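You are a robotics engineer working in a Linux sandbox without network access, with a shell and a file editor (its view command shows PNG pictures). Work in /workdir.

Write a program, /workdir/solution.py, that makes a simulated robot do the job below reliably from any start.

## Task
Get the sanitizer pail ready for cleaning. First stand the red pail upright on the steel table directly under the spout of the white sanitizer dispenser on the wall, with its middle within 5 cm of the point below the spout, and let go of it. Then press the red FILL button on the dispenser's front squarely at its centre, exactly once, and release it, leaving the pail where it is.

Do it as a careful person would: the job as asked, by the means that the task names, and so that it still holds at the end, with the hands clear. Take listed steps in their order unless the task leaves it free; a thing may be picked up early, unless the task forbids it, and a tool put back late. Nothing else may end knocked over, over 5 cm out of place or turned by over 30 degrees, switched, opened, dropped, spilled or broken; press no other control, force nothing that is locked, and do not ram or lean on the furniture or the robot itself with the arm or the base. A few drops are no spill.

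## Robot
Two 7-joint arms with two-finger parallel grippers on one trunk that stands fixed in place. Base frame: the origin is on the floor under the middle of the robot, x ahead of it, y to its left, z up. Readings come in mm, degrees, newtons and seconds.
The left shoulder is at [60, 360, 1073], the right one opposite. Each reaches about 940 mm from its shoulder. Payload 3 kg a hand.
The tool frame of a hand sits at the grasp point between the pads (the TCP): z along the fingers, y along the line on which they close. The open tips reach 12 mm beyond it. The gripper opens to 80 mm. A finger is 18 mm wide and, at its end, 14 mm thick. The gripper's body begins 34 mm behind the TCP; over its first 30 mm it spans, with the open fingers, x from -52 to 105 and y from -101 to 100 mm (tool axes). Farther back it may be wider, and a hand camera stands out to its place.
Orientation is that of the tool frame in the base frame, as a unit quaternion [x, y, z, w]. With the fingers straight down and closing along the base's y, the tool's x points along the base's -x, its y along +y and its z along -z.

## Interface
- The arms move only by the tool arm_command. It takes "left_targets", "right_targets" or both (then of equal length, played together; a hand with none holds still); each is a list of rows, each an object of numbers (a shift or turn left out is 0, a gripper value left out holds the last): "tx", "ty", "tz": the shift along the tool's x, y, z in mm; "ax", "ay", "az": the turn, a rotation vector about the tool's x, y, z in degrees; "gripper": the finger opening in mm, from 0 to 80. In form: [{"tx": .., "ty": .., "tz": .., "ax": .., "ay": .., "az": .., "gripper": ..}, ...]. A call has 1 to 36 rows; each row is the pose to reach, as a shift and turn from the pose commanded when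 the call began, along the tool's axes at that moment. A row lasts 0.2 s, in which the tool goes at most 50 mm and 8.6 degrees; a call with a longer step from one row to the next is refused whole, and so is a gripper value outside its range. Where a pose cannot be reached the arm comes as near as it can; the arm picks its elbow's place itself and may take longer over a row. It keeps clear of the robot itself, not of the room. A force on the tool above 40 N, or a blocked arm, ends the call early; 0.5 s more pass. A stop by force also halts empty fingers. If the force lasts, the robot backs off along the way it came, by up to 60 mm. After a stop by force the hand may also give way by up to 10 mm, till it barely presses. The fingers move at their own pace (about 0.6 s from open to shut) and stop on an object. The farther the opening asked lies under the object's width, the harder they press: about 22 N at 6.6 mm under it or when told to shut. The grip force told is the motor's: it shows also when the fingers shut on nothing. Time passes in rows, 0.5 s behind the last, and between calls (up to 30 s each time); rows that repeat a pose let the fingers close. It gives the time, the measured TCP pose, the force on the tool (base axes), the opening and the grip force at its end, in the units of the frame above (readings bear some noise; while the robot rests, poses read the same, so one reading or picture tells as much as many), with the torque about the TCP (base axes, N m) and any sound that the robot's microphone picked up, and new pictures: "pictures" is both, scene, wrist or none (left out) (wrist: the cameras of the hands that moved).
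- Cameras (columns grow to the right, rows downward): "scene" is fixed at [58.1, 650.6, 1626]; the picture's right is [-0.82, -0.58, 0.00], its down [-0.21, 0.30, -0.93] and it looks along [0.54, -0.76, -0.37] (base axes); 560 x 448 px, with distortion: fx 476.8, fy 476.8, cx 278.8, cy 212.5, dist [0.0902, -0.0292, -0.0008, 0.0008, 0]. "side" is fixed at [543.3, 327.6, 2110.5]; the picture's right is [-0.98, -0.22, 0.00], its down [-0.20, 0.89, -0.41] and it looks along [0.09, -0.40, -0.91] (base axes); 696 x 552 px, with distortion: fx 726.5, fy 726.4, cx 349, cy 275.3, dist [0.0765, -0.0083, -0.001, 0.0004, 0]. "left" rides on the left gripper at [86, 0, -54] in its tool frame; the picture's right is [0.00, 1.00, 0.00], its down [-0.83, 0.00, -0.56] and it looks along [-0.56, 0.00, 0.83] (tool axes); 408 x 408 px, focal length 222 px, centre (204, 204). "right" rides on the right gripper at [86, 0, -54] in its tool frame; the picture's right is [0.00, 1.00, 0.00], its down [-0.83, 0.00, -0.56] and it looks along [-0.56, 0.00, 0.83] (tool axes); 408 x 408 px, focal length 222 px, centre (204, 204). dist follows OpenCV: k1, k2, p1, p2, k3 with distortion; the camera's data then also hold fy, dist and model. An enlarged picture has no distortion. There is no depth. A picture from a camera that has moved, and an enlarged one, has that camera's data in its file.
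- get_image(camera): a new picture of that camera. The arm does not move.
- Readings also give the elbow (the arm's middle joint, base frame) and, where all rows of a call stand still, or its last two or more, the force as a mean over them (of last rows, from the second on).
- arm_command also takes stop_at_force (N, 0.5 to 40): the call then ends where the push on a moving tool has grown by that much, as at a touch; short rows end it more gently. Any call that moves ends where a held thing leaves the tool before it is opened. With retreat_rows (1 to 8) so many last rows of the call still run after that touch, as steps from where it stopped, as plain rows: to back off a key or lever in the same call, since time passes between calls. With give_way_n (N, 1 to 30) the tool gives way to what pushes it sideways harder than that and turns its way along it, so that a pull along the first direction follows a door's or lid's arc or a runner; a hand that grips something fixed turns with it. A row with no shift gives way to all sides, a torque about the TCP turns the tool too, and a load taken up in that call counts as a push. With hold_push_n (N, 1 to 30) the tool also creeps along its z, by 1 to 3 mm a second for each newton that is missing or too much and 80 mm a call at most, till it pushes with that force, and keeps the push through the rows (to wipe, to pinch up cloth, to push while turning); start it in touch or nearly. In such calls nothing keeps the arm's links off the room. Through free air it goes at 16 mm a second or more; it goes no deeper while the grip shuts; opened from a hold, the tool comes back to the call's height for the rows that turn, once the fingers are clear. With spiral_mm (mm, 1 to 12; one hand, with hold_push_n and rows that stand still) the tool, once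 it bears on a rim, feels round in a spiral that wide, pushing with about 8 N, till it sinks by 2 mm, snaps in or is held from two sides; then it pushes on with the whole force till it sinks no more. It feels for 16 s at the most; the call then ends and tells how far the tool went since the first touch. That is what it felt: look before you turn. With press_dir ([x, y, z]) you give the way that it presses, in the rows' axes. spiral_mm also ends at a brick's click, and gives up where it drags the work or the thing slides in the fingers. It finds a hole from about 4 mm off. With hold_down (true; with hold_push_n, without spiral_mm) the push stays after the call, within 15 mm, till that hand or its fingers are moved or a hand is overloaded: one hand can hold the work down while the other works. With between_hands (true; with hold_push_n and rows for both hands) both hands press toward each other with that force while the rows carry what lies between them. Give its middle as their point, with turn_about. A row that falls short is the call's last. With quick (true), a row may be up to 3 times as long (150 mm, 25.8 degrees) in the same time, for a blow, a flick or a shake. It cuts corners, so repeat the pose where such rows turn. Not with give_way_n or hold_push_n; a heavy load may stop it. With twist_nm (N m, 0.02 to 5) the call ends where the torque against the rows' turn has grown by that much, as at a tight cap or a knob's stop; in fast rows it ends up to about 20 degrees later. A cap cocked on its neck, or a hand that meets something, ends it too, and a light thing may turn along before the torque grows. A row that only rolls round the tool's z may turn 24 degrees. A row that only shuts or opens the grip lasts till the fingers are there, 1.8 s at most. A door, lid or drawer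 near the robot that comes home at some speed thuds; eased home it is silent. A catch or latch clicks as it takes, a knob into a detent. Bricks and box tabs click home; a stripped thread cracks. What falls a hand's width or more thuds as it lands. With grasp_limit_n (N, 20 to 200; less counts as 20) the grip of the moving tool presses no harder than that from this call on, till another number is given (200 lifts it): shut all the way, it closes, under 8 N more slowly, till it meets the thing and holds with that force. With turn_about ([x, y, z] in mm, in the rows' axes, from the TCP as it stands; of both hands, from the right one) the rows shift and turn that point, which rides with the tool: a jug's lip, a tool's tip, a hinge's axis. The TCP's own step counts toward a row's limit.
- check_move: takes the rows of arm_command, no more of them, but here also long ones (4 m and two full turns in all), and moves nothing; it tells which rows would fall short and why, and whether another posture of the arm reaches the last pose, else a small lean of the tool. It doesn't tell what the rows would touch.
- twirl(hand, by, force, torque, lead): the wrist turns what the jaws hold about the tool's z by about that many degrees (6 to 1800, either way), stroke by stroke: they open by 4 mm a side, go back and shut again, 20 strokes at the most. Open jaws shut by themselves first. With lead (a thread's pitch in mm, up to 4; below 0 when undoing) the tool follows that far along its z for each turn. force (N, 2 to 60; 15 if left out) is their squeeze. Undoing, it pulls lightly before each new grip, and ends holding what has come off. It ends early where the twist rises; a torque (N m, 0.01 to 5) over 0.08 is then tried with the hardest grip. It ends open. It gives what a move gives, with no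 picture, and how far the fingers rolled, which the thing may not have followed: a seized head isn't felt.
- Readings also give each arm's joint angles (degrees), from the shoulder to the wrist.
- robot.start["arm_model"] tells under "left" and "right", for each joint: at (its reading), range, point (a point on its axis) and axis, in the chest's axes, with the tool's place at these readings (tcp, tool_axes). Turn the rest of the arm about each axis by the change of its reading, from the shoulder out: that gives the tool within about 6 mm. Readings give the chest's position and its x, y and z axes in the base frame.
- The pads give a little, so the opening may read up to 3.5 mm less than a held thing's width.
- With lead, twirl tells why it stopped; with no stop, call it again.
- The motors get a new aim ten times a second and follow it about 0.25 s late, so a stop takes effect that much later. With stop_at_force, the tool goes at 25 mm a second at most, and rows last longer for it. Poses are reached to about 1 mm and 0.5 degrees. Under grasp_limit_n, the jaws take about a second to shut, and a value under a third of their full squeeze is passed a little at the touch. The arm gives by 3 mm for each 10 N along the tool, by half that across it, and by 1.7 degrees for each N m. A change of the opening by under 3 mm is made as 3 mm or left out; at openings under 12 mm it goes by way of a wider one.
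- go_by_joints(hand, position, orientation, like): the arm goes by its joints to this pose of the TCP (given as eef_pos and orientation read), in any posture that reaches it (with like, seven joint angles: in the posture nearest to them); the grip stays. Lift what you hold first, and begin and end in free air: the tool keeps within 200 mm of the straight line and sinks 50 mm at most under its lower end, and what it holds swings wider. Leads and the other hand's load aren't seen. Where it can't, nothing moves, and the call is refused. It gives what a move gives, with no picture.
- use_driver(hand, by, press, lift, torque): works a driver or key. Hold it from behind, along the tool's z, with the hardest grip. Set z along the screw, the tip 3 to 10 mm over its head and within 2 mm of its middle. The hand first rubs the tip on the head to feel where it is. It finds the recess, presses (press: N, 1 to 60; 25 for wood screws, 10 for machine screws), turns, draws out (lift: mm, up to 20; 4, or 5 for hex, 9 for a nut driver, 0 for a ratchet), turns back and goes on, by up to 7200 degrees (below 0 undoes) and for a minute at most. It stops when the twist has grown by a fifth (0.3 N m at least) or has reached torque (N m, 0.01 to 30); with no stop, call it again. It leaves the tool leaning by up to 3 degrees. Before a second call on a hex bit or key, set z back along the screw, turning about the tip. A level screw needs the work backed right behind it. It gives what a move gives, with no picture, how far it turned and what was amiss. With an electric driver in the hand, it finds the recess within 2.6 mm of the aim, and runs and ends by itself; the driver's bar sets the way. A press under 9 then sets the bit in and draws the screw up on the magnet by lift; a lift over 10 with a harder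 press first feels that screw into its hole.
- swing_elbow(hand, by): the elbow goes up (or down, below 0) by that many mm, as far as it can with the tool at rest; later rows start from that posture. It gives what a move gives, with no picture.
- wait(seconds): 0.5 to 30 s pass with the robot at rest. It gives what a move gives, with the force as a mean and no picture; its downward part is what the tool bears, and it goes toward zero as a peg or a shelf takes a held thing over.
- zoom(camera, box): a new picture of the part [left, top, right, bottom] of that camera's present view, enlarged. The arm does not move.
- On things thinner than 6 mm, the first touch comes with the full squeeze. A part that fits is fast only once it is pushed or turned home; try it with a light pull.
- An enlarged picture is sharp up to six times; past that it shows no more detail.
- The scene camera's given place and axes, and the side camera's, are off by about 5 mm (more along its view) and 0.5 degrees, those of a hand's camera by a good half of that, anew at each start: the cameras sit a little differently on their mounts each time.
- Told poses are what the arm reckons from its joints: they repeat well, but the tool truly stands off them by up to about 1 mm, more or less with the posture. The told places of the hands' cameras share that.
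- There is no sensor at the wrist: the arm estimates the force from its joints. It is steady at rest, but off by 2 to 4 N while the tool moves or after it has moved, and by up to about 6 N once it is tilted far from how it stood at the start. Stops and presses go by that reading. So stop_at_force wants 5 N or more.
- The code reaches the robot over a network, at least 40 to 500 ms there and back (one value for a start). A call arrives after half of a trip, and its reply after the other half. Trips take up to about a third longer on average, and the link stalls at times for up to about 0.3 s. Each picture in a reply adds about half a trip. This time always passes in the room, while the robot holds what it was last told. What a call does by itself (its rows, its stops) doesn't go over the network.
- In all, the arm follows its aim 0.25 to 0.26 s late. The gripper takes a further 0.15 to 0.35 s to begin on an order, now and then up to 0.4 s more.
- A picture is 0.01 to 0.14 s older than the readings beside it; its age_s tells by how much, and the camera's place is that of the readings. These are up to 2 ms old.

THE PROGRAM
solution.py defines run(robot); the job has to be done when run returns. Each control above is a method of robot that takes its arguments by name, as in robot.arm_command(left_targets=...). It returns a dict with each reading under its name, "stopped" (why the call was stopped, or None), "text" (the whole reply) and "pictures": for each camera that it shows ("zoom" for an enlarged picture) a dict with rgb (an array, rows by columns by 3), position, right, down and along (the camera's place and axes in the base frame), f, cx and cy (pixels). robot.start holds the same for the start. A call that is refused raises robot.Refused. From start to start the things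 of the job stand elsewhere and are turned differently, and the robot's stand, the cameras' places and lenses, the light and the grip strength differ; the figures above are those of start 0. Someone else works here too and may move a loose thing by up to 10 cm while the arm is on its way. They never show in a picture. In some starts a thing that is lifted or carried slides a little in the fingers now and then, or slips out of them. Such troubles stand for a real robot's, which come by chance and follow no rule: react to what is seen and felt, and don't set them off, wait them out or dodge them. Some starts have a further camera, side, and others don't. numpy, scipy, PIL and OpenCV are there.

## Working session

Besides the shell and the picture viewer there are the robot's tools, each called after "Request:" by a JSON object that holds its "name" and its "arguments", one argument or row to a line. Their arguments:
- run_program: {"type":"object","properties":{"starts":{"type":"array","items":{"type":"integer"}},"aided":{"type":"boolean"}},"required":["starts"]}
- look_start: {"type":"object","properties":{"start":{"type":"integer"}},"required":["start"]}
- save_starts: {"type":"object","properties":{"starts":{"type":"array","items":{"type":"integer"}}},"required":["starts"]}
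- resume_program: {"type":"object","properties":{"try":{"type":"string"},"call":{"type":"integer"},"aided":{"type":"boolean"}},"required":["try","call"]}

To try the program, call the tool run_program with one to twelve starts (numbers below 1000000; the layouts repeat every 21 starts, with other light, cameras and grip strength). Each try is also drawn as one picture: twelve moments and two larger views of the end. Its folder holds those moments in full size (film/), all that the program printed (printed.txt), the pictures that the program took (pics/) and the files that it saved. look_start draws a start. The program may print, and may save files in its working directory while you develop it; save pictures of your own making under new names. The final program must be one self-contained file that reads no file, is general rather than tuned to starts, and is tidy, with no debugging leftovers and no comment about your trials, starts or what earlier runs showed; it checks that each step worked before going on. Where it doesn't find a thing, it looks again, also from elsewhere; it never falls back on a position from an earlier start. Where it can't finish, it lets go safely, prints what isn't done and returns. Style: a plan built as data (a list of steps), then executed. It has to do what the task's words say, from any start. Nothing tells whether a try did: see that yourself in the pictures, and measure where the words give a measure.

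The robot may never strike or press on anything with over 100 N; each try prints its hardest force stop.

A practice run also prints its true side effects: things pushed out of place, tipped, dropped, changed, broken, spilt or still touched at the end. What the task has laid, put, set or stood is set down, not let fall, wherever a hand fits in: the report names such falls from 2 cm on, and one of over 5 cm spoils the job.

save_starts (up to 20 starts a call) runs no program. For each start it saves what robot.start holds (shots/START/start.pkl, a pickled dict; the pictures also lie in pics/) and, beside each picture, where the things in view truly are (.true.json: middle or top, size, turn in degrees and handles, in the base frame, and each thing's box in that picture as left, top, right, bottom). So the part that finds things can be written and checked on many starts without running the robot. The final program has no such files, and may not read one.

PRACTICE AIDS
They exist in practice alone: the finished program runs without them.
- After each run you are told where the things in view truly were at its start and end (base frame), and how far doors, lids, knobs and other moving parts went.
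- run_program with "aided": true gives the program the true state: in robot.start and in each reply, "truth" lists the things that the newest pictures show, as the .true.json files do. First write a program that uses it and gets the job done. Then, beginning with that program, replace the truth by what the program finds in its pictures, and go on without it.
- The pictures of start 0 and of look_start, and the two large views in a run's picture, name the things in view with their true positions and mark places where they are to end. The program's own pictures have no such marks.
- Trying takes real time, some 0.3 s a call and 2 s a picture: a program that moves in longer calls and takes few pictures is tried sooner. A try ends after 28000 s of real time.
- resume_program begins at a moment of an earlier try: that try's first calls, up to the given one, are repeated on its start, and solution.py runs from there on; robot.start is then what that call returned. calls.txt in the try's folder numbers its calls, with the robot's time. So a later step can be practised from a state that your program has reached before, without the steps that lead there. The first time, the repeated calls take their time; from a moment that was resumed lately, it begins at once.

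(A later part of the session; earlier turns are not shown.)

View /workdir/dev/m1.png

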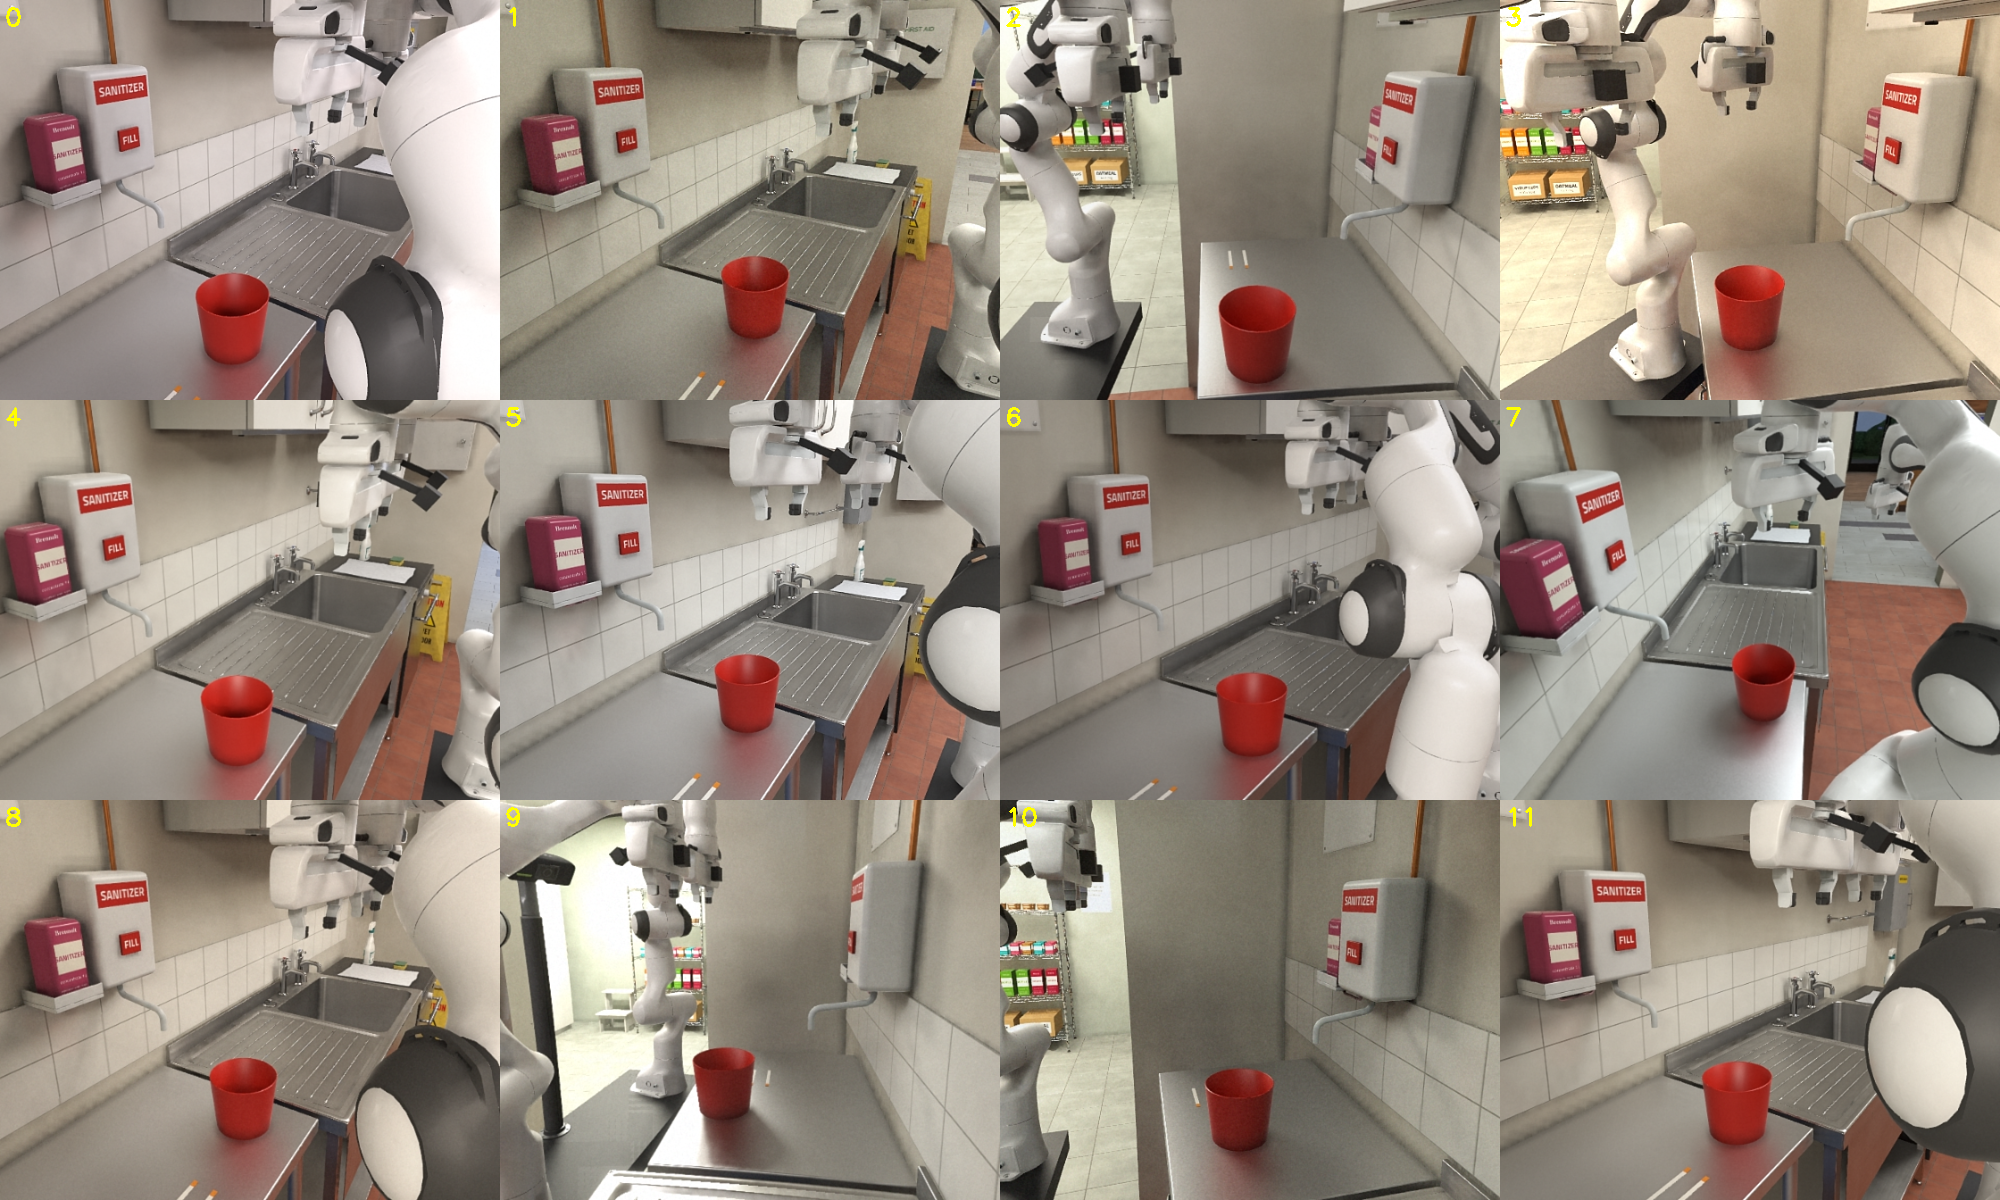

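View /workdir/dev/m3.png

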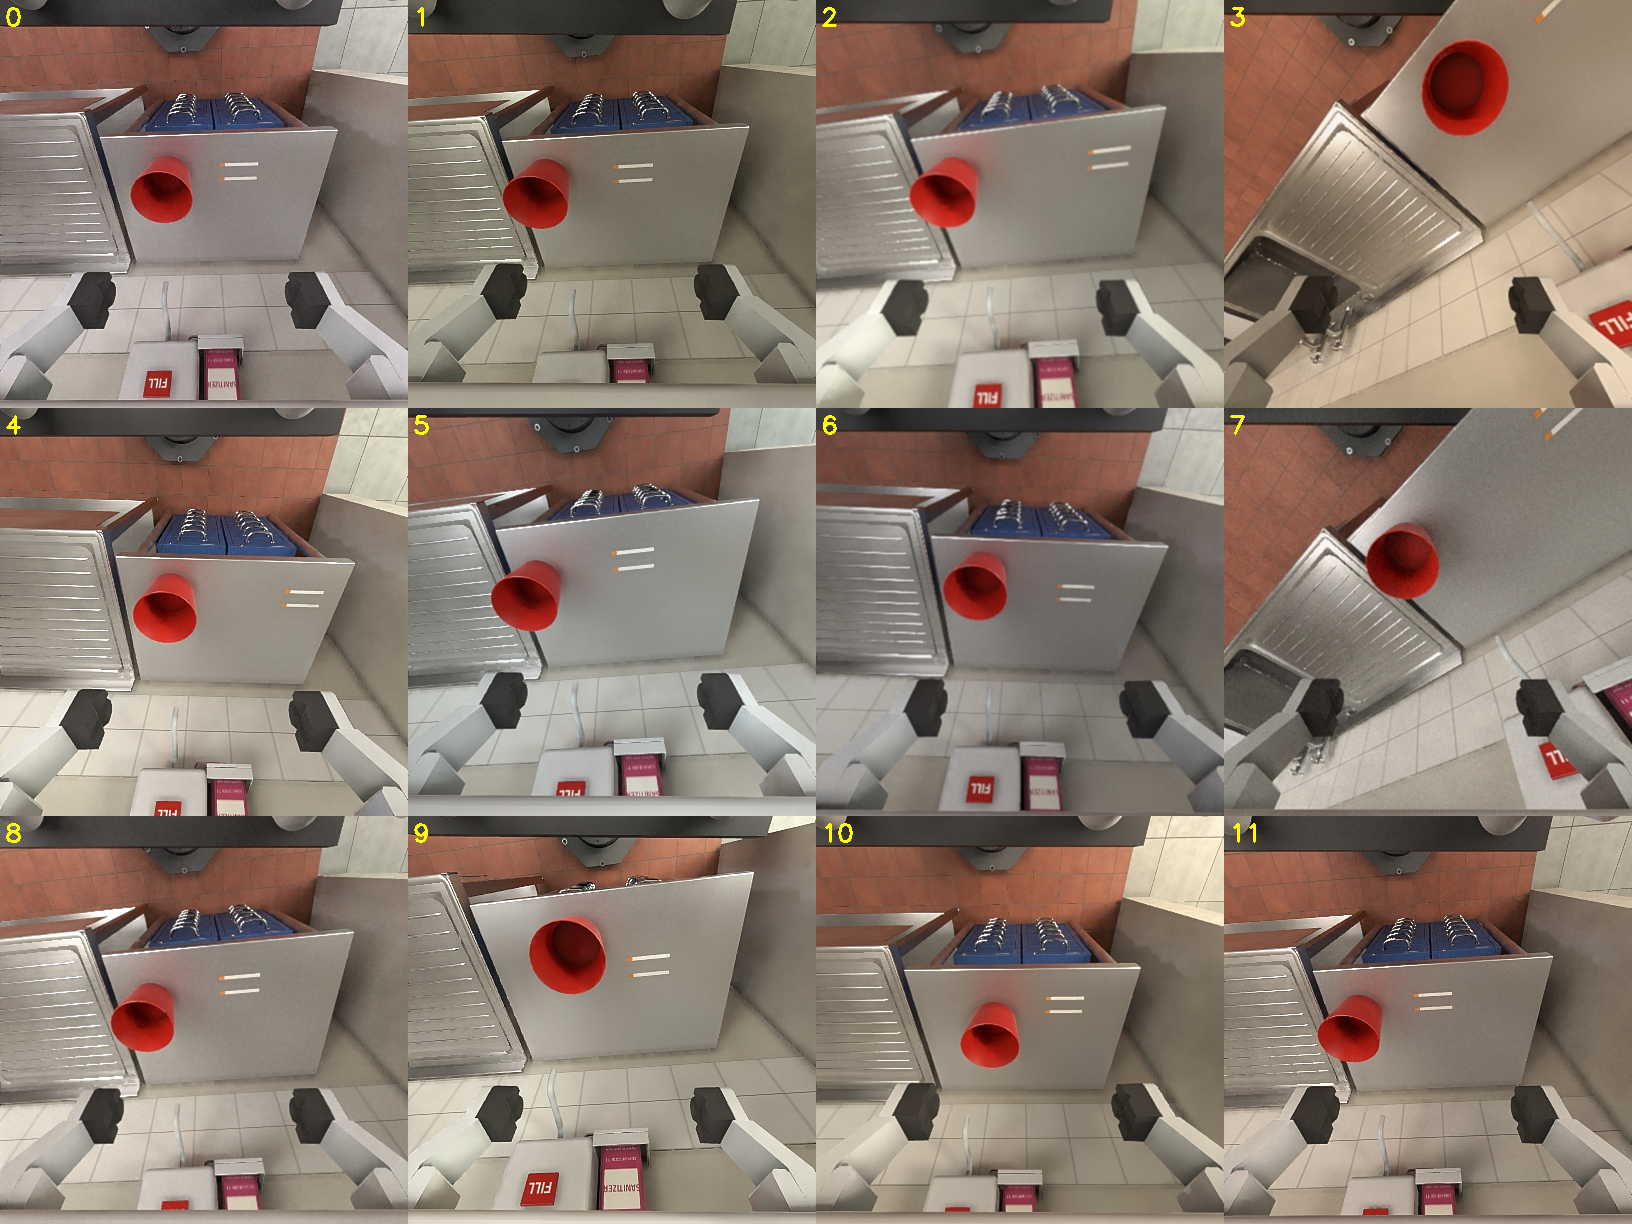

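```bash
cd /workdir; cat > dev/common.py <<'E'
import pickle,json,glob,numpy as np,cv2
def load(s):
    d=pickle.load(open(f'/workdir/shots/{s}/start.pkl','rb'))
    th={}
    for f in glob.glob(f'/workdir/shots/{s}/pics/*.true.json'):
        for t in json.load(open(f))['things']: th[t['name']]=t
    p=np.array(th['red sanitizer pail']['centre']);g=th['sanitizer fill point'];k=th['sanitizer fill key']
    a=np.array(k['axis']);a/=np.linalg.norm(a)
    return d,dict(pail=p,goal=np.array(g['top']),key=np.array(k['handles'][0]),n=a)
def proj(c,P):
    Q=(np.asarray(P,float)-c['position'])@np.array([c['right'],c['down'],c['along']]).T
    x=Q[...,0]/Q[...,2];y=Q[...,1]/Q[...,2]
    if c.get('dist') is not None:
        k1,k2,p1,p2,k3=c['dist'];r=x*x+y*y;g=1+k1*r+k2*r*r+k3*r**3
        x,y=x*g+2*p1*x*y+p2*(r+2*x*x),y*g+p1*(r+2*y*y)+2*p2*x*y
    return np.stack([c['f']*x+c['cx'],c.get('fy',c['f'])*y+c['cy']],-1)
def rect(c,o,u,v,ur,vr,step):
    U,V=np.meshgrid(np.arange(*ur,step),np.arange(vr[1],vr[0],-step))
    m=proj(c,o+U[...,None]*u+V[...,None]*v).astype(np.float32)-0.5
    return cv2.remap(c['rgb'],m[...,0],m[...,1],cv2.INTER_CUBIC)
E
cat > dev/geo.py <<'E'
from common import *
rows=[]
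for s in (0,5,10,13):
    d,t=load(s);n=t['n'];l=np.array([-n[1],n[0],0]);z=np.array([0,0,1.])
    a=rect(d['pictures']['scene'],t['key'],n,z,(-150,150),(-250,150),1)
    b=rect(d['pictures']['scene'],t['key'],-l,z,(-150,150),(-250,150),1)
    for im in(a,b):
        for i in range(0,400,50): im[i,::4]=(0,255,0)
        for i in range(0,300,50): im[::4,i]=(0,255,0)
    rows.append(np.hstack([a,b]))
cv2.imwrite('/workdir/dev/o.png',np.vstack([np.hstack(rows[:2]),np.hstack(rows[2:])])[...,::-1])
E
cd dev; python3 geo.py
cat > ik.py <<'E'
from common import *
from scipy.spatial.transform import Rotation as Ro
from scipy.optimize import least_squares
def fk(m,q):
    R=np.eye(3);t=np.zeros(3);pts=[]
    for a,p,x,qq in zip(m['at'],m['point'],m['axis'],q):
        p=np.array(p);x=np.array(x)/np.linalg.norm(x)
        pts.append(R@p+t)
        r=Ro.from_rotvec(x*np.radians(qq-a)).as_matrix()
        t=t+R@(p-r@p);R=R@r
    return R@m['tcp']+t+[0,0,1073],R@np.array(m['tool_axes']).T,np.array(pts)+[0,0,1073]
def ik(m,P,Rt,q0=None,mar=2):
    lo,hi=np.array(m['range']).T;q0=np.clip(np.array(m['at'] if q0 is None else q0),lo+mar+.1,hi-mar-.1)
    def f(q):
        p,R,_=fk(m,q);return np.r_[p-P,300*Ro.from_matrix(R@Rt.T).as_rotvec(),0.003*(q-q0)]
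    r=least_squares(f,q0,bounds=(lo+mar,hi-mar));return r.x,np.linalg.norm(r.fun[:6])
if __name__=='__main__':
  for s in range(21):
    d,t=load(s);n=t['n'];out=[]
    for h in('left','right'):
        m=d['arm_model'][h];x=np.array([0,0,-1.]);R=np.c_[x,np.cross(n,x),n]
        q,e=ik(m,t['key']+n*(0),R);out.append(f'{h} {e:.1f} {np.round(q).astype(int)}')
    print(s,t['key'],*out)
E
python3 ik.py
```

```text
0 [ 859.    8. 1360.] left 0.0 [ 36  41 -23  49 -70  20  85] right 0.0 [ 34  44 -21  45 -67  18  81]
1 [ 835.   64. 1360.] left 0.0 [ 22  27   0  67 -98  25  99] right 0.0 [ 39  46 -23  43 -63  21  79]
2 [ 843.  177. 1360.] left 0.0 [   4   21   11   75 -108   22  105] right 50.6 [ 51  66 -67  27   0  21  57]
3 [ 561.  616. 1360.] left 0.0 [  40  -44  -48  130 -126   50   97] right 189.8 [ 75  67 -56  27   0  11  50]
4 [ 886.   49. 1360.] left 0.0 [ 33  46 -32  45 -52  10  74] right 24.9 [ 43  65 -67  27   0  22  56]
5 [ 830.  125. 1360.] left 0.0 [  13   21    6   75 -105   26  104] right 12.6 [ 48  64 -64  27   0  21  54]
6 [ 853.    7. 1360.] left 0.0 [ 27  38  -7  51 -84  19  88] right 0.0 [ 36  42 -21  48 -71  23  85]
7 [ 630.  561. 1360.] left 0.0 [  17  -20  -29  120 -118   35  112] right 176.3 [ 70  66 -52  27   0  10  46]
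8 [ 832.   56. 1360.] left 0.0 [ 28  27  -7  67 -94  26  99] right 0.0 [ 40  43 -24  47 -66  17  82]
9 [ 725.  -54. 1360.] left 0.0 [ 39  19  -1  79 -98  45 101] right 0.0 [  13    7   11   92 -116   20  116]
10 [ 891.    2. 1360.] left 6.7 [ 38  64 -61  27   0  19  52] right 7.8 [ 38  64 -60  27   0  18  51]
11 [ 873.   40. 1360.] left 0.0 [ 33  42 -23  49 -70  20  84] right 7.5 [ 41  64 -60  27   0  18  51]
12 [ 713.  555. 1360.] left 0.0 [   0   -3  -16  104 -115   25  117] right 215.8 [ 66  67 -53  27   0  10  47]
13 [ 861.   51. 1360.] left 0.0 [ 31  36 -18  56 -80  15  91] right 4.3 [ 44  64 -66  27   0  23  55]
14 [ 852.   40. 1360.] left 0.0 [ 31  34 -14  58 -85  22  93] right 0.0 [ 37  48 -26  40 -57  19  76]
15 [ 843.   23. 1360.] left 0.0 [ 30  34 -13  58 -86  16  94] right 0.0 [ 40  42 -25  49 -69  25  85]
16 [ 898.  103. 1360.] left 0.0 [ 30  43 -29  48 -61  13  81] right 56.9 [ 44  65 -64  27   0  18  55]
17 [ 856.  116. 1360.] left 0.0 [ 22  28  -7  66 -95  22  99] right 28.4 [ 46  64 -63  27   0  19  53]
18 [ 616.  564. 1360.] left 0.0 [  55  -44  -54  125 -128   52   96] right 171.8 [ 72  67 -60  27   0  13  53]
19 [ 829.  128. 1360.] left 0.0 [  10   21    8   75 -107   22  105] right 15.2 [ 50  65 -68  27   0  24  57]
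20 [ 571.  686. 1360.] left 0.0 [  46  -43  -57  123 -129   52   96] right 255.1 [ 75  66 -48  27   0   8  43]
```

View /workdir/dev/o.png

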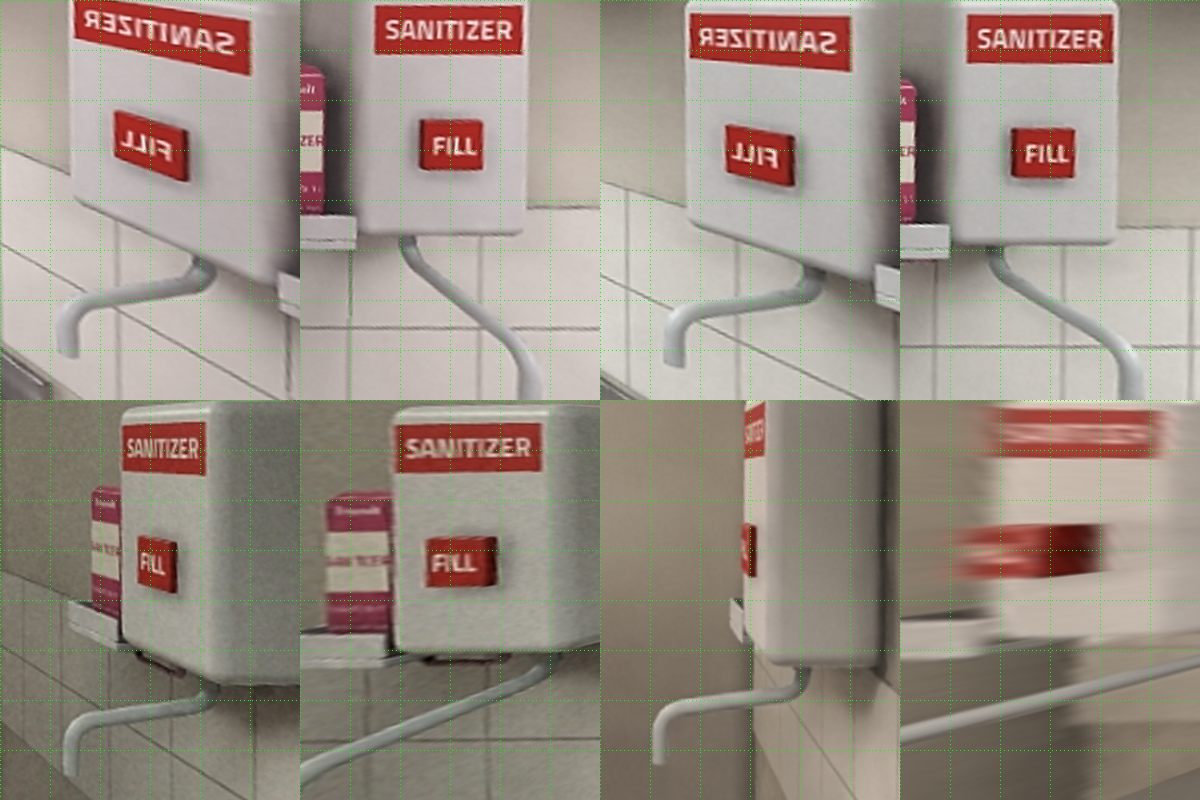

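```bash
cd /workdir; cat > solution.py <<'E'
import pickle, numpy as np
from scipy.spatial.transform import Rotation as Ro
UP=np.array([0,0,1.])
CAM_AT=np.array([86,0,-54.]); CAM=np.array([[0,1,0],[-.8265,0,-.5629],[-.5629,0,.8265]]).T
def unit(v): return np.asarray(v,float)/np.linalg.norm(v)
def rot(a,d): return Ro.from_rotvec(unit(a)*np.radians(d)).as_matrix()
class B:
    def __init__(s,r): s.r=r; s.st=dict(r.start); s.log=[('start',r.start)]; s.th={}; s.up(r.start)
    def up(s,d):
        s.st.update({k:v for k,v in d.items() if k!='pictures'})
        t=d.get('truth') or []
        for x in (t['things'] if isinstance(t,dict) else t): s.th[x['name']]=x
        return d
    def pose(s,h): return np.array(s.st[h+'_eef_pos'],float),Ro.from_quat(s.st[h+'_orientation']).as_matrix()
    def rows(s,h,P,R,mm=35,deg=7,g=None,ease=True):
        p,r=s.pose(h); t=r.T@(P-p); a=np.degrees(Ro.from_matrix(r.T@R).as_rotvec())
        n=int(np.ceil(max(np.linalg.norm(t)/mm,np.linalg.norm(a)/deg,1)))
        out=[]
        for i in range(1,n+1):
            row=dict(zip(('tx','ty','tz','ax','ay','az'),map(float,np.r_[t,a]*i/n)))
            if g is not None: row['gripper']=g
            out.append(row)
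        return out
    def go(s,name,h,P,R,mm=35,deg=7,g=None,hold=1,**k):
        rows=s.rows(h,P,R,mm,deg,g); rows+=[rows[-1]]*hold
        c=s.r.check_move(**{h+'_targets':rows[:36]})
        print(name,'CHECK',{a:b for a,b in c.items() if a not in('truth',)} if len(s.log)<2 else c['text'][:400])
        d=s.up(s.r.arm_command(**{h+'_targets':rows[:36]},**k))
        print(name,'stopped',d['stopped'],'err',np.round(s.pose(h)[0]-P,1),'F',d[h+'_ft_force'],'T',d[h+'_wrist_torque'],'w',d[h+'_width'],d[h+'_gripper_force'],'q',d[h+'_joint angles'],'elbow',d[h+'_elbow'],[l for l in d['text'].split('\n') if not l.startswith(('left_','right_','chest'))])
        return d
    def aim(s,h,C,T):
        al=unit(T-C); ri=unit(np.cross(UP,al)); R=np.c_[ri,np.cross(al,ri),al]@CAM.T
        return C-R@CAM_AT,R
    def shot(s,name,c,T=None,rad=None):
        d=s.up(s.r.get_image(camera=c)); s.log.append((name,d))
        if T is not None:
            p=d['pictures'][c]; q=np.array([p['right'],p['down'],p['along']])@(T-p['position'])
            u,v=p['f']*q[:2]/q[2]+[p['cx'],p['cy']]; w=p['f']*rad/q[2]; H,W=p['rgb'].shape[:2]
            d=s.up(s.r.zoom(camera=c,box=[int(max(0,u-w)),int(max(0,v-w)),int(min(W,u+w)),int(min(H,v+w))])); s.log.append((name+'_zoom',d))
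            z=d['pictures']['zoom']; print('zoom',u,v,w,{a:(b if a!='rgb' else b.shape) for a,b in z.items()})
def run(robot):
    b=B(robot)
    try: job(b)
    finally: pickle.dump(b.log,open('log.pkl','wb'))
def job(b):
    key=np.array(b.th['sanitizer fill key']['handles'][0]); n=unit(b.th['sanitizer fill key']['axis']); left=np.cross(UP,n)
    goal=np.array(b.th['sanitizer fill point']['top']); pail=lambda: np.array(b.th['red sanitizer pail']['centre'])
    T=key-50*UP-30*n
    b.go('watch','right',*b.aim('right',np.array([280,-270,1450.]),T)); b.shot('watch','right',T,220)
    b.shot('scene','scene',T,220)
    for az in (-30,0):
        b.go('look','left',*b.aim('left',T-rot(UP,az)@n*380+110*UP,T)); b.shot('look','left',T,220)
    b.go('watch','right',*b.aim('right',np.array([280,-270,1450.]),(pail()+goal)/2+50*UP)); b.shot('watchpail','right',pail(),140)
    R0=np.c_[-n,left,-UP]; R=rot(n,-8)@rot(left,-30)@R0
    print('tool z',R[:,2])
    G=lambda: pail()+(70-12)*UP+left*82.5
    b.go('hover','left',G()-R[:,2]*170,R,g=44); b.shot('hover','left',pail(),140)
    b.go('hover2','left',G()-R[:,2]*60,R); b.shot('hover2','left'); 
    g=G()
    b.go('down','left',g,R,mm=5,stop_at_force=7); b.shot('down','left'); b.shot('down','right',g,140)
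    b.go('close','left',g,R,g=0,hold=4)
    b.go('lift','left',g+18*UP,R,mm=5,hold=3); b.shot('lift','left'); b.shot('lift','right',g,200); print(b.th['red sanitizer pail'])
    e=g+np.r_[goal[:2]-(g-left*82.5)[:2],0]
    b.go('carry','left',e+18*UP,R,mm=15,hold=3); b.shot('carry','left'); b.shot('carry','right',e+50*UP,160); b.shot('carry','scene',e+50*UP,160); print(b.th['red sanitizer pail'])
    b.go('lower','left',e-2*UP,R,mm=2,stop_at_force=6,hold=2)
    b.go('open','left',*b.pose('left'),g=40,hold=4)
    b.go('out','left',e-R[:,2]*60,R,mm=10)
    b.go('out2','left',e-R[:,2]*100-n*120+UP*60,R); b.shot('placed','left',pail(),140); b.shot('placed','right',pail(),140); print(b.th['red sanitizer pail'],goal)
    Rp=rot(n,20)@np.c_[-UP,np.cross(n,-UP),n]
    b.go('pre','left',key-n*150,Rp,g=0); b.shot('pre','left')
    b.go('pre2','left',key-n*30,Rp,hold=3); b.shot('pre2','left')
    for i in range(14):
        d=b.go('press','left',key+n*(-14+1.5*i),Rp,mm=1.5,hold=2) if i==0 else b.up(b.r.arm_command(left_targets=[{'tz':1.5}]*3))
        print('depth',round((b.pose('left')[0]-key)@n+12,1),'F',round(np.array(d['left_ft_force'])@n,1),d['stopped'],[l for l in d['text'].split('\n') if not l.startswith(('left_','right_','chest'))])
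        if abs(np.array(d['left_ft_force'])@n)>28: break
    b.shot('pressed','right',key,100); print(b.th['sanitizer fill key'])
    b.go('back','left',key-n*150,Rp,mm=20); b.shot('end','right',pail(),140); b.shot('end','left'); print(b.th)
E
```

```text
(no output)
```

Request:
{"name": "run_program", "arguments": {
  "starts": [0],
  "aided": true
}}

```text
start 0: the program ran to its end; ended at 65 s after 82 calls; force stops 1, the hardest at 40 N; side effects: none; picture: runs/003_start0/film.png
truly, at the start (base frame, mm): red sanitizer pail middle [562.0, -1.0, 970.0], turned 176.0 degrees; sanitizer fill point top [778.0, 6.0, 900.0], turned 92.0 degrees; sanitizer fill key middle [863.0, 8.0, 1360.0], slid to -0.0 (shut 0.0, open 4.0)
truly, at the end (base frame, mm): red sanitizer pail middle [774.0, 7.0, 970.0], turned 173.0 degrees; sanitizer fill point top [778.0, 6.0, 900.0], turned 92.0 degrees; sanitizer fill key middle [863.0, 8.0, 1360.0], slid to -0.0 (shut 0.0, open 4.0); sanitizer concentrate pack middle [919.0, 158.0, 1345.0], turned -88.0 degrees
truly, parts that move: sanitizer fill key slides from 0 (shut) to 4 (open) mm: -0 at the start, -0 to 4 on the way, -0 at the end
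 tool's z of: [270.0, -50.0]", 'stops so far: 1, the hardest at 40 N']
depth 4.4 F -19.2 None ['clock: 59.6', "left joints allow a turn about the tool's z of: [270.0, -50.0]", 'stops so far: 1, the hardest at 40 N']
depth 4.5 F -24.4 None ['clock: 60.8', "left joints allow a turn about the tool's z of: [270.0, -50.0]", 'stops so far: 1, the hardest at 40 N']
depth 4.5 F -29.9 None ['clock: 62.0', "left joints allow a turn about the tool's z of: [270.0, -50.0]", 'stops so far: 1, the hardest at 40 N']
zoom 158.6129945768481 366.0114101617233 42.842657132816754 {'position': array([ 277.9, -270.4, 1450.5]), 'right': array([-0.5748,  0.8183, -0.0029]), 'down': array([0.5696, 0.4026, 0.7166]), 'along': array([ 0.5876,  0.4103, -0.6975]), 'f': 1054.4, 'cx': 422.2, 'cy': -559.8, 'age_s': 0.104, 'rgb': (408, 408, 3)}
{'name': 'sanitizer fill key', 'centre': [867.0, 8.0, 1360.0], 'handles': [[863.0, 8.0, 1360.0]], 'moves': 'slides', 'axis': [1.0, 0.03, 0.0], 'now': 4.0, 'shut_open': [0.0, 4.0]}
back CHECK every row is in reach
back stopped None err [ 8.5  0.9 -0.5] F [0.0, 0.2, -0.6] T [-0.09, -0.09, -0.08] w 0.0 0.0 q [25.6, 9.8, 7.1, 90.2, -105.9, 36.0, 87.6] elbow [177.0, 293.0, 1370.0] ['clock: 64.8', "left joints allow a turn about the tool's z of: [290.0, -30.0]", 'stops so far: 1, the hardest at 40 N']
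zoom 187.01126368797432 218.9991777964173 42.09312293967269 {'position': array([ 279.2, -270.7, 1450.1]), 'right': array([-0.575 ,  0.8182, -0.0017]), 'down': array([0.5702, 0.4022, 0.7163]), 'along': array([ 0.5867,  0.4108, -0.6978]), 'f': 1066.8, 'cx': 288.0, 'cy': 134.4, 'age_s': 0.094, 'rgb': (408, 408, 3)}
{'red sanitizer pail': {'name': 'red sanitizer pail', 'centre': [774.0, 7.0, 970.0], 'size': [170.0, 170.0, 140.0], 'yaw': 173.0, 'tilt': 0, 'foot_top_z': [900.0, 1040.0]}, 'sanitizer fill point': {'name': 'sanitizer fill point', 'top': [778.0, 6.0, 900.0], 'size': [200.0, 200.0], 'yaw': 92.0}, 'sanitizer fill key': {'name': 'sanitizer fill key', 'centre': [863.0, 8.0, 1360.0], 'handles': [[859.0, 8.0, 1360.0]], 'moves': 'slides', 'axis': [1.0, 0.03, 0.0], 'now': -0.0, 'shut_open': [0.0, 4.0]}, 'sanitizer concentrate pack': {'name': 'sanitizer concentrate pack', 'centre': [919.0, 158.0, 1345.0], 'size': [85.0, 80.0, 170.0], 'yaw': -88.0, 'tilt': 0, 'foot_top_z': [1260.0, 1430.0]}, 'sanitizer test strip': {'name': 'sanitizer test strip', 'centre': [521.0, 226.0, 901.0], 'size': [120.0, 10.0, 1.0], 'yaw': -88.0, 'tilt': 0, 'foot_top_z': [900.0, 901.0]}}
```

```bash
cd /workdir/runs/003_start0; ls . pics film | head -70; grep -v '^zoom' printed.txt | sed -E "s/\"left joints allow[^]]*\]\"//" | cut -c1-420
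```

```text
.:
calls.txt
film
film.png
log.pkl
pics
printed.txt
solution.py

film:
00_0s.png
01_3s.png
02_8s.png
03_13s.png
04_19s.png
05_28s.png
06_35s.png
07_43s.png
08_49s.png
09_55s.png
10_61s.png
11_65s.png

pics:
000_left.json
000_left.png
000_right.json
000_right.png
000_scene.json
000_scene.png
000_side.json
000_side.png
003_right.json
003_right.png
004_zoom.json
004_zoom.png
005_scene.json
005_scene.png
006_zoom.json
006_zoom.png
009_left.json
009_left.png
010_zoom.json
010_zoom.png
014_left.json
014_left.png
015_zoom.json
015_zoom.png
018_right.json
018_right.png
019_zoom.json
019_zoom.png
023_left.json
023_left.png
024_zoom.json
024_zoom.png
027_left.json
027_left.png
031_left.json
031_left.png
032_right.json
032_right.png
033_zoom.json
033_zoom.png
038_left.json
038_left.png
039_right.json
039_right.png
040_zoom.json
040_zoom.png
watch CHECK {'stopped': None, 'text': 'every row is in reach', 'every row is in reach': '', 'pictures': {}}
watch stopped None err [ 0.3 -0.2 -0.1] F [2.1, -0.6, 4.4] T [-0.03, 0.37, 0.26] w 79.9 0.1 q [31.6, -50.7, -3.9, 117.9, -4.0, 69.8, 1.1] elbow [-101.0, -465.9, 1336.9] ['clock: 2.5', "right joints allow a turn about the tool's z of: [160.0, -250.0]"]
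look CHECK every row is in reach
look stopped None err [-0.5  0.4 -0. ] F [-1.1, 0.9, 0.1] T [-0.15, -0.08, 0.0] w 79.9 0.0 q [32.9, -14.9, -9.1, 96.2, 1.0, 59.1, -5.3] elbow [64.9, 372.0, 1399.0] ['clock: 5.7', ]
look CHECK every row is in reach
look stopped None err [0.4 0.5 0.7] F [-0.1, -0.1, -0.1] T [0.0, 0.04, 0.02] w 79.9 0.0 q [33.1, -1.2, 10.9, 78.7, -28.2, 74.5, 46.9] elbow [114.1, 306.0, 1390.9] ['clock: 8.0', ]
watch CHECK every row is in reach
watch stopped None err [ 0.1 -0.1 -0.1] F [0.0, -1.4, 3.7] T [0.33, -0.08, 0.14] w 79.9 0.1 q [34.5, -36.3, -5.1, 103.6, -2.2, 101.2, -5.6] elbow [-35.0, -434.9, 1375.9] ['clock: 10.3', "right joints allow a turn about the tool's z of: [190.0, -270.0]"]
tool z [ 0.50338935 -0.10547999 -0.8575973 ]
hover CHECK every row is in reach
hover stopped None err [-0.5 -0.5  0. ] F [-0.8, 0.6, -0.1] T [-0.11, -0.08, 0.03] w 43.9 0.0 q [34.0, -27.2, 0.5, 140.8, -18.0, 38.8, 49.6] elbow [0.0, 398.9, 1392.2] ['clock: 13.3', ]
hover2 CHECK every row is in reach
hover2 stopped None err [-0.3  0.3  0. ] F [0.8, 0.0, 0.6] T [0.05, 0.15, 0.01] w 43.9 0.1 q [29.2, -11.6, 0.9, 140.6, -23.8, 23.1, 53.5] elbow [75.0, 349.9, 1399.1] ['clock: 15.4', ]
down CHECK every row is in reach
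down stopped None err [ 0.4 -0.1  0. ] F [-0.1, -0.1, 2.2] T [-0.1, 0.03, 0.13] w 43.9 0.1 q [26.5, -1.5, 1.3, 137.5, -30.3, 16.2, 58.7] elbow [124.9, 325.0, 1390.8] ['clock: 19.1', ]
close CHECK every row is in reach
close stopped None err [ 0.3 -0.2  0.1] F [-0.6, -1.0, 1.5] T [0.03, -0.06, 0.17] w 4.8 21.6 q [26.5, -1.6, 1.3, 137.5, -30.4, 16.3, 58.8] elbow [124.9, 325.0, 1390.8] ['clock: 21.2', ]
lift CHECK every row is in reach
lift stopped None err [-0.2  0.1  0.1] F [0.7, -0.3, -1.8] T [0.16, -0.02, -0.13] w 4.8 22.0 q [27.0, -3.6, 1.4, 137.0, -26.9, 18.6, 56.2] elbow [115.1, 330.1, 1394.0] ['clock: 23.4', ]
{'name': 'red sanitizer pail', 'centre': [558.0, 0.0, 989.0], 'size': [170.0, 170.0, 140.0], 'yaw': 173.0, 'tilt': 1, 'foot_top_z': [918.0, 1060.0]}
carry CHECK every row is in reach
carry stopped None err [-0.1 -0.3 -0.1] F [0.2, 0.2, -1.9] T [0.06, -0.05, 0.0] w 4.8 22.6 q [21.1, 27.0, -0.1, 95.5, -9.8, 27.5, 32.2] elbow [262.0, 282.0, 1317.0] ['clock: 28.2', ]
{'name': 'red sanitizer pail', 'centre': [773.0, 7.0, 988.0], 'size': [170.0, 170.0, 140.0], 'yaw': 173.0, 'tilt': 0, 'foot_top_z': [918.0, 1059.0]}
lower CHECK every row is in reach
lower stopped None err [ 0.2 -0.3  2. ] F [0.5, 0.7, 3.7] T [0.04, 0.05, 0.03] w 4.8 22.4 q [21.6, 28.2, -0.7, 96.4, -10.6, 25.0, 33.1] elbow [267.1, 279.0, 1312.1] ['clock: 32.1', ]
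open CHECK every row is in reach
open stopped None err [0. 0. 0.] F [-0.4, 0.3, 1.2] T [-0.03, -0.01, 0.04] w 39.8 0.1 q [21.6, 28.2, -0.8, 96.4, -10.6, 25.0, 33.2] elbow [266.9, 279.1, 1313.0] ['clock: 35.2', ]
out CHECK every row is in reach
out stopped None err [-0.1 -0.3 -2.1] F [0.7, 0.1, -0.7] T [0.01, 0.1, -0.25] w 39.8 0.0 q [22.2, 19.7, -0.8, 102.0, -10.9, 28.1, 34.0] elbow [231.1, 291.0, 1343.1] ['clock: 37.6', ]
out2 CHECK every row is in reach
out2 stopped None err [-0.7  0.4  0. ] F [-0.9, -0.8, 1.0] T [0.11, 0.1, -0.04] w 39.8 0.0 q [25.4, -7.0, 1.5, 121.9, -13.0, 35.8, 39.2] elbow [98.0, 339.0, 1396.9] ['clock: 39.5', ]
{'name': 'red sanitizer pail', 'centre': [774.0, 7.0, 970.0], 'size': [170.0, 170.0, 140.0], 'yaw': 173.0, 'tilt': 0, 'foot_top_z': [900.0, 1040.0]} [778.   6. 900.]
pre CHECK every row is in reach
pre stopped None err [0.9 0.7 0.1] F [-1.4, 0.4, -0.5] T [-0.08, 0.06, -0.24] w 0.0 17.1 q [24.4, 8.6, 8.7, 91.6, -104.9, 36.0, 87.1] elbow [171.1, 295.9, 1373.0] ['clock: 43.1', ]
pre2 CHECK every row is in reach
pre2 stopped None err [-0.3  1.   0.7] F [-0.5, -0.3, 0.1] T [-0.22, -0.06, -0.11] w 0.0 17.0 q [21.0, 31.4, 8.0, 61.1, -98.8, 30.0, 75.1] elbow [275.0, 264.9, 1300.0] ['clock: 45.3', ]
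press CHECK every row is in reach
press stopped None err [-0.1 -0.7 -0.3] F [-1.2, -0.5, -1.1] T [-0.25, -0.23, -0.01] w 0.0 18.0 q [20.6, 36.0, 8.7, 54.7, -96.4, 29.6, 71.3] elbow [290.9, 260.0, 1281.0] ['clock: 48.8', ]
depth -2.1 F -1.2 None ['clock: 48.8', ]
depth 0.4 F 0.0 None ['clock: 50.0', ]
depth 1.1 F -2.4 None ['clock: 51.2', ]
depth 2.3 F -2.5 None ['clock: 52.4', ]
depth 3.9 F -3.7 None ['clock: 53.6', , 'heard: click']
depth 4.0 F -2.0 stopped in row 3 (left hand): the force on the tool passed its limit at 40 N (the readings are from after the stop); the commanded pose is now the measured one ['clock: 54.7', , 'stops so far: 1, the hardest at 40 N', 'stopped in row 3 (left hand): the force on the tool passed its limit at 40 N (the readings are from after the stop); the commanded pose is now the measured one']
depth 4.3 F -3.8 None ['clock: 55.9', , 'stops so far: 1, the hardest at 40 N']
depth 4.3 F -11.7 None ['clock: 57.1', , 'stops so far: 1, the hardest at 40 N']
depth 4.4 F -14.1 None ['clock: 58.4', , 'stops so far: 1, the hardest at 40 N']
depth 4.4 F -19.2 None ['clock: 59.6', , 'stops so far: 1, the hardest at 40 N']
depth 4.5 F -24.4 None ['clock: 60.8', , 'stops so far: 1, the hardest at 40 N']
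depth 4.5 F -29.9 None ['clock: 62.0', , 'stops so far: 1, the hardest at 40 N']
{'name': 'sanitizer fill key', 'centre': [867.0, 8.0, 1360.0], 'handles': [[863.0, 8.0, 1360.0]], 'moves': 'slides', 'axis': [1.0, 0.03, 0.0], 'now': 4.0, 'shut_open': [0.0, 4.0]}
back CHECK every row is in reach
back stopped None err [ 8.5  0.9 -0.5] F [0.0, 0.2, -0.6] T [-0.09, -0.09, -0.08] w 0.0 0.0 q [25.6, 9.8, 7.1, 90.2, -105.9, 36.0, 87.6] elbow [177.0, 293.0, 1370.0] ['clock: 64.8', , 'stops so far: 1, the hardest at 40 N']
{'red sanitizer pail': {'name': 'red sanitizer pail', 'centre': [774.0, 7.0, 970.0], 'size': [170.0, 170.0, 140.0], 'yaw': 173.0, 'tilt': 0, 'foot_top_z': [900.0, 1040.0]}, 'sanitizer fill point': {'name': 'sanitizer fill point', 'top': [778.0, 6.0, 900.0], 'size': [200.0, 200.0], 'yaw': 92.0}, 'sanitizer fill key': {'name': 'sanitizer fill key', 'centre': [863.0, 8.0, 1360.0], 'handles': [[859.0, 8.0, 1360.0]], 'mov
```

View /workdir/runs/003_start0/film.png

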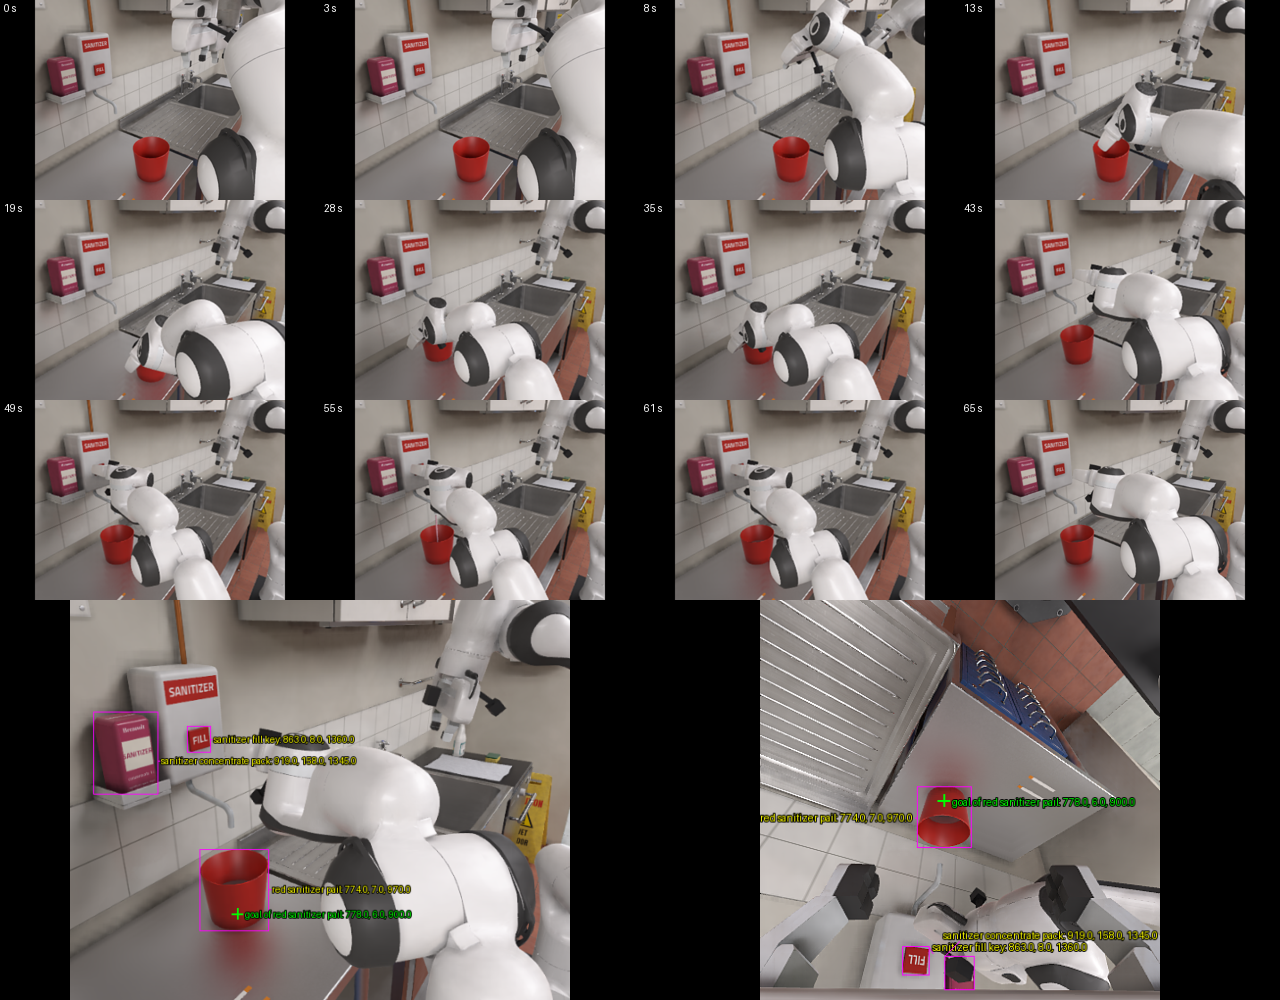

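```bash
cd /workdir/dev; cat > logm.py <<'E'
import pickle,sys,numpy as np,cv2
log=pickle.load(open(sys.argv[1],'rb'));ims=[]
for name,d in log[1:]:
    for c,p in d['pictures'].items():
        if len(sys.argv)>2 and not any(name==a for a in sys.argv[2:]): continue
        im=cv2.resize(p['rgb'][...,::-1],(380,380))
        if c!='scene' and p['down'][2]>0: im=im[::-1,::-1].copy()
        cv2.putText(im,name+' '+c,(5,20),0,0.6,(0,255,255),2); ims.append(im)
n=min(5,len(ims))
while len(ims)%n: ims.append(ims[0]*0)
cv2.imwrite('o.png',np.vstack([np.hstack(ims[i:i+n]) for i in range(0,len(ims),n)]))
E
python3 logm.py ../runs/003_start0/log.pkl watch_zoom scene_zoom look_zoom watchpail_zoom hover hover2 down down_zoom lift carry carry_zoom placed pre pre2 pressed_zoom end_zoom
```

```text
(no output)
```

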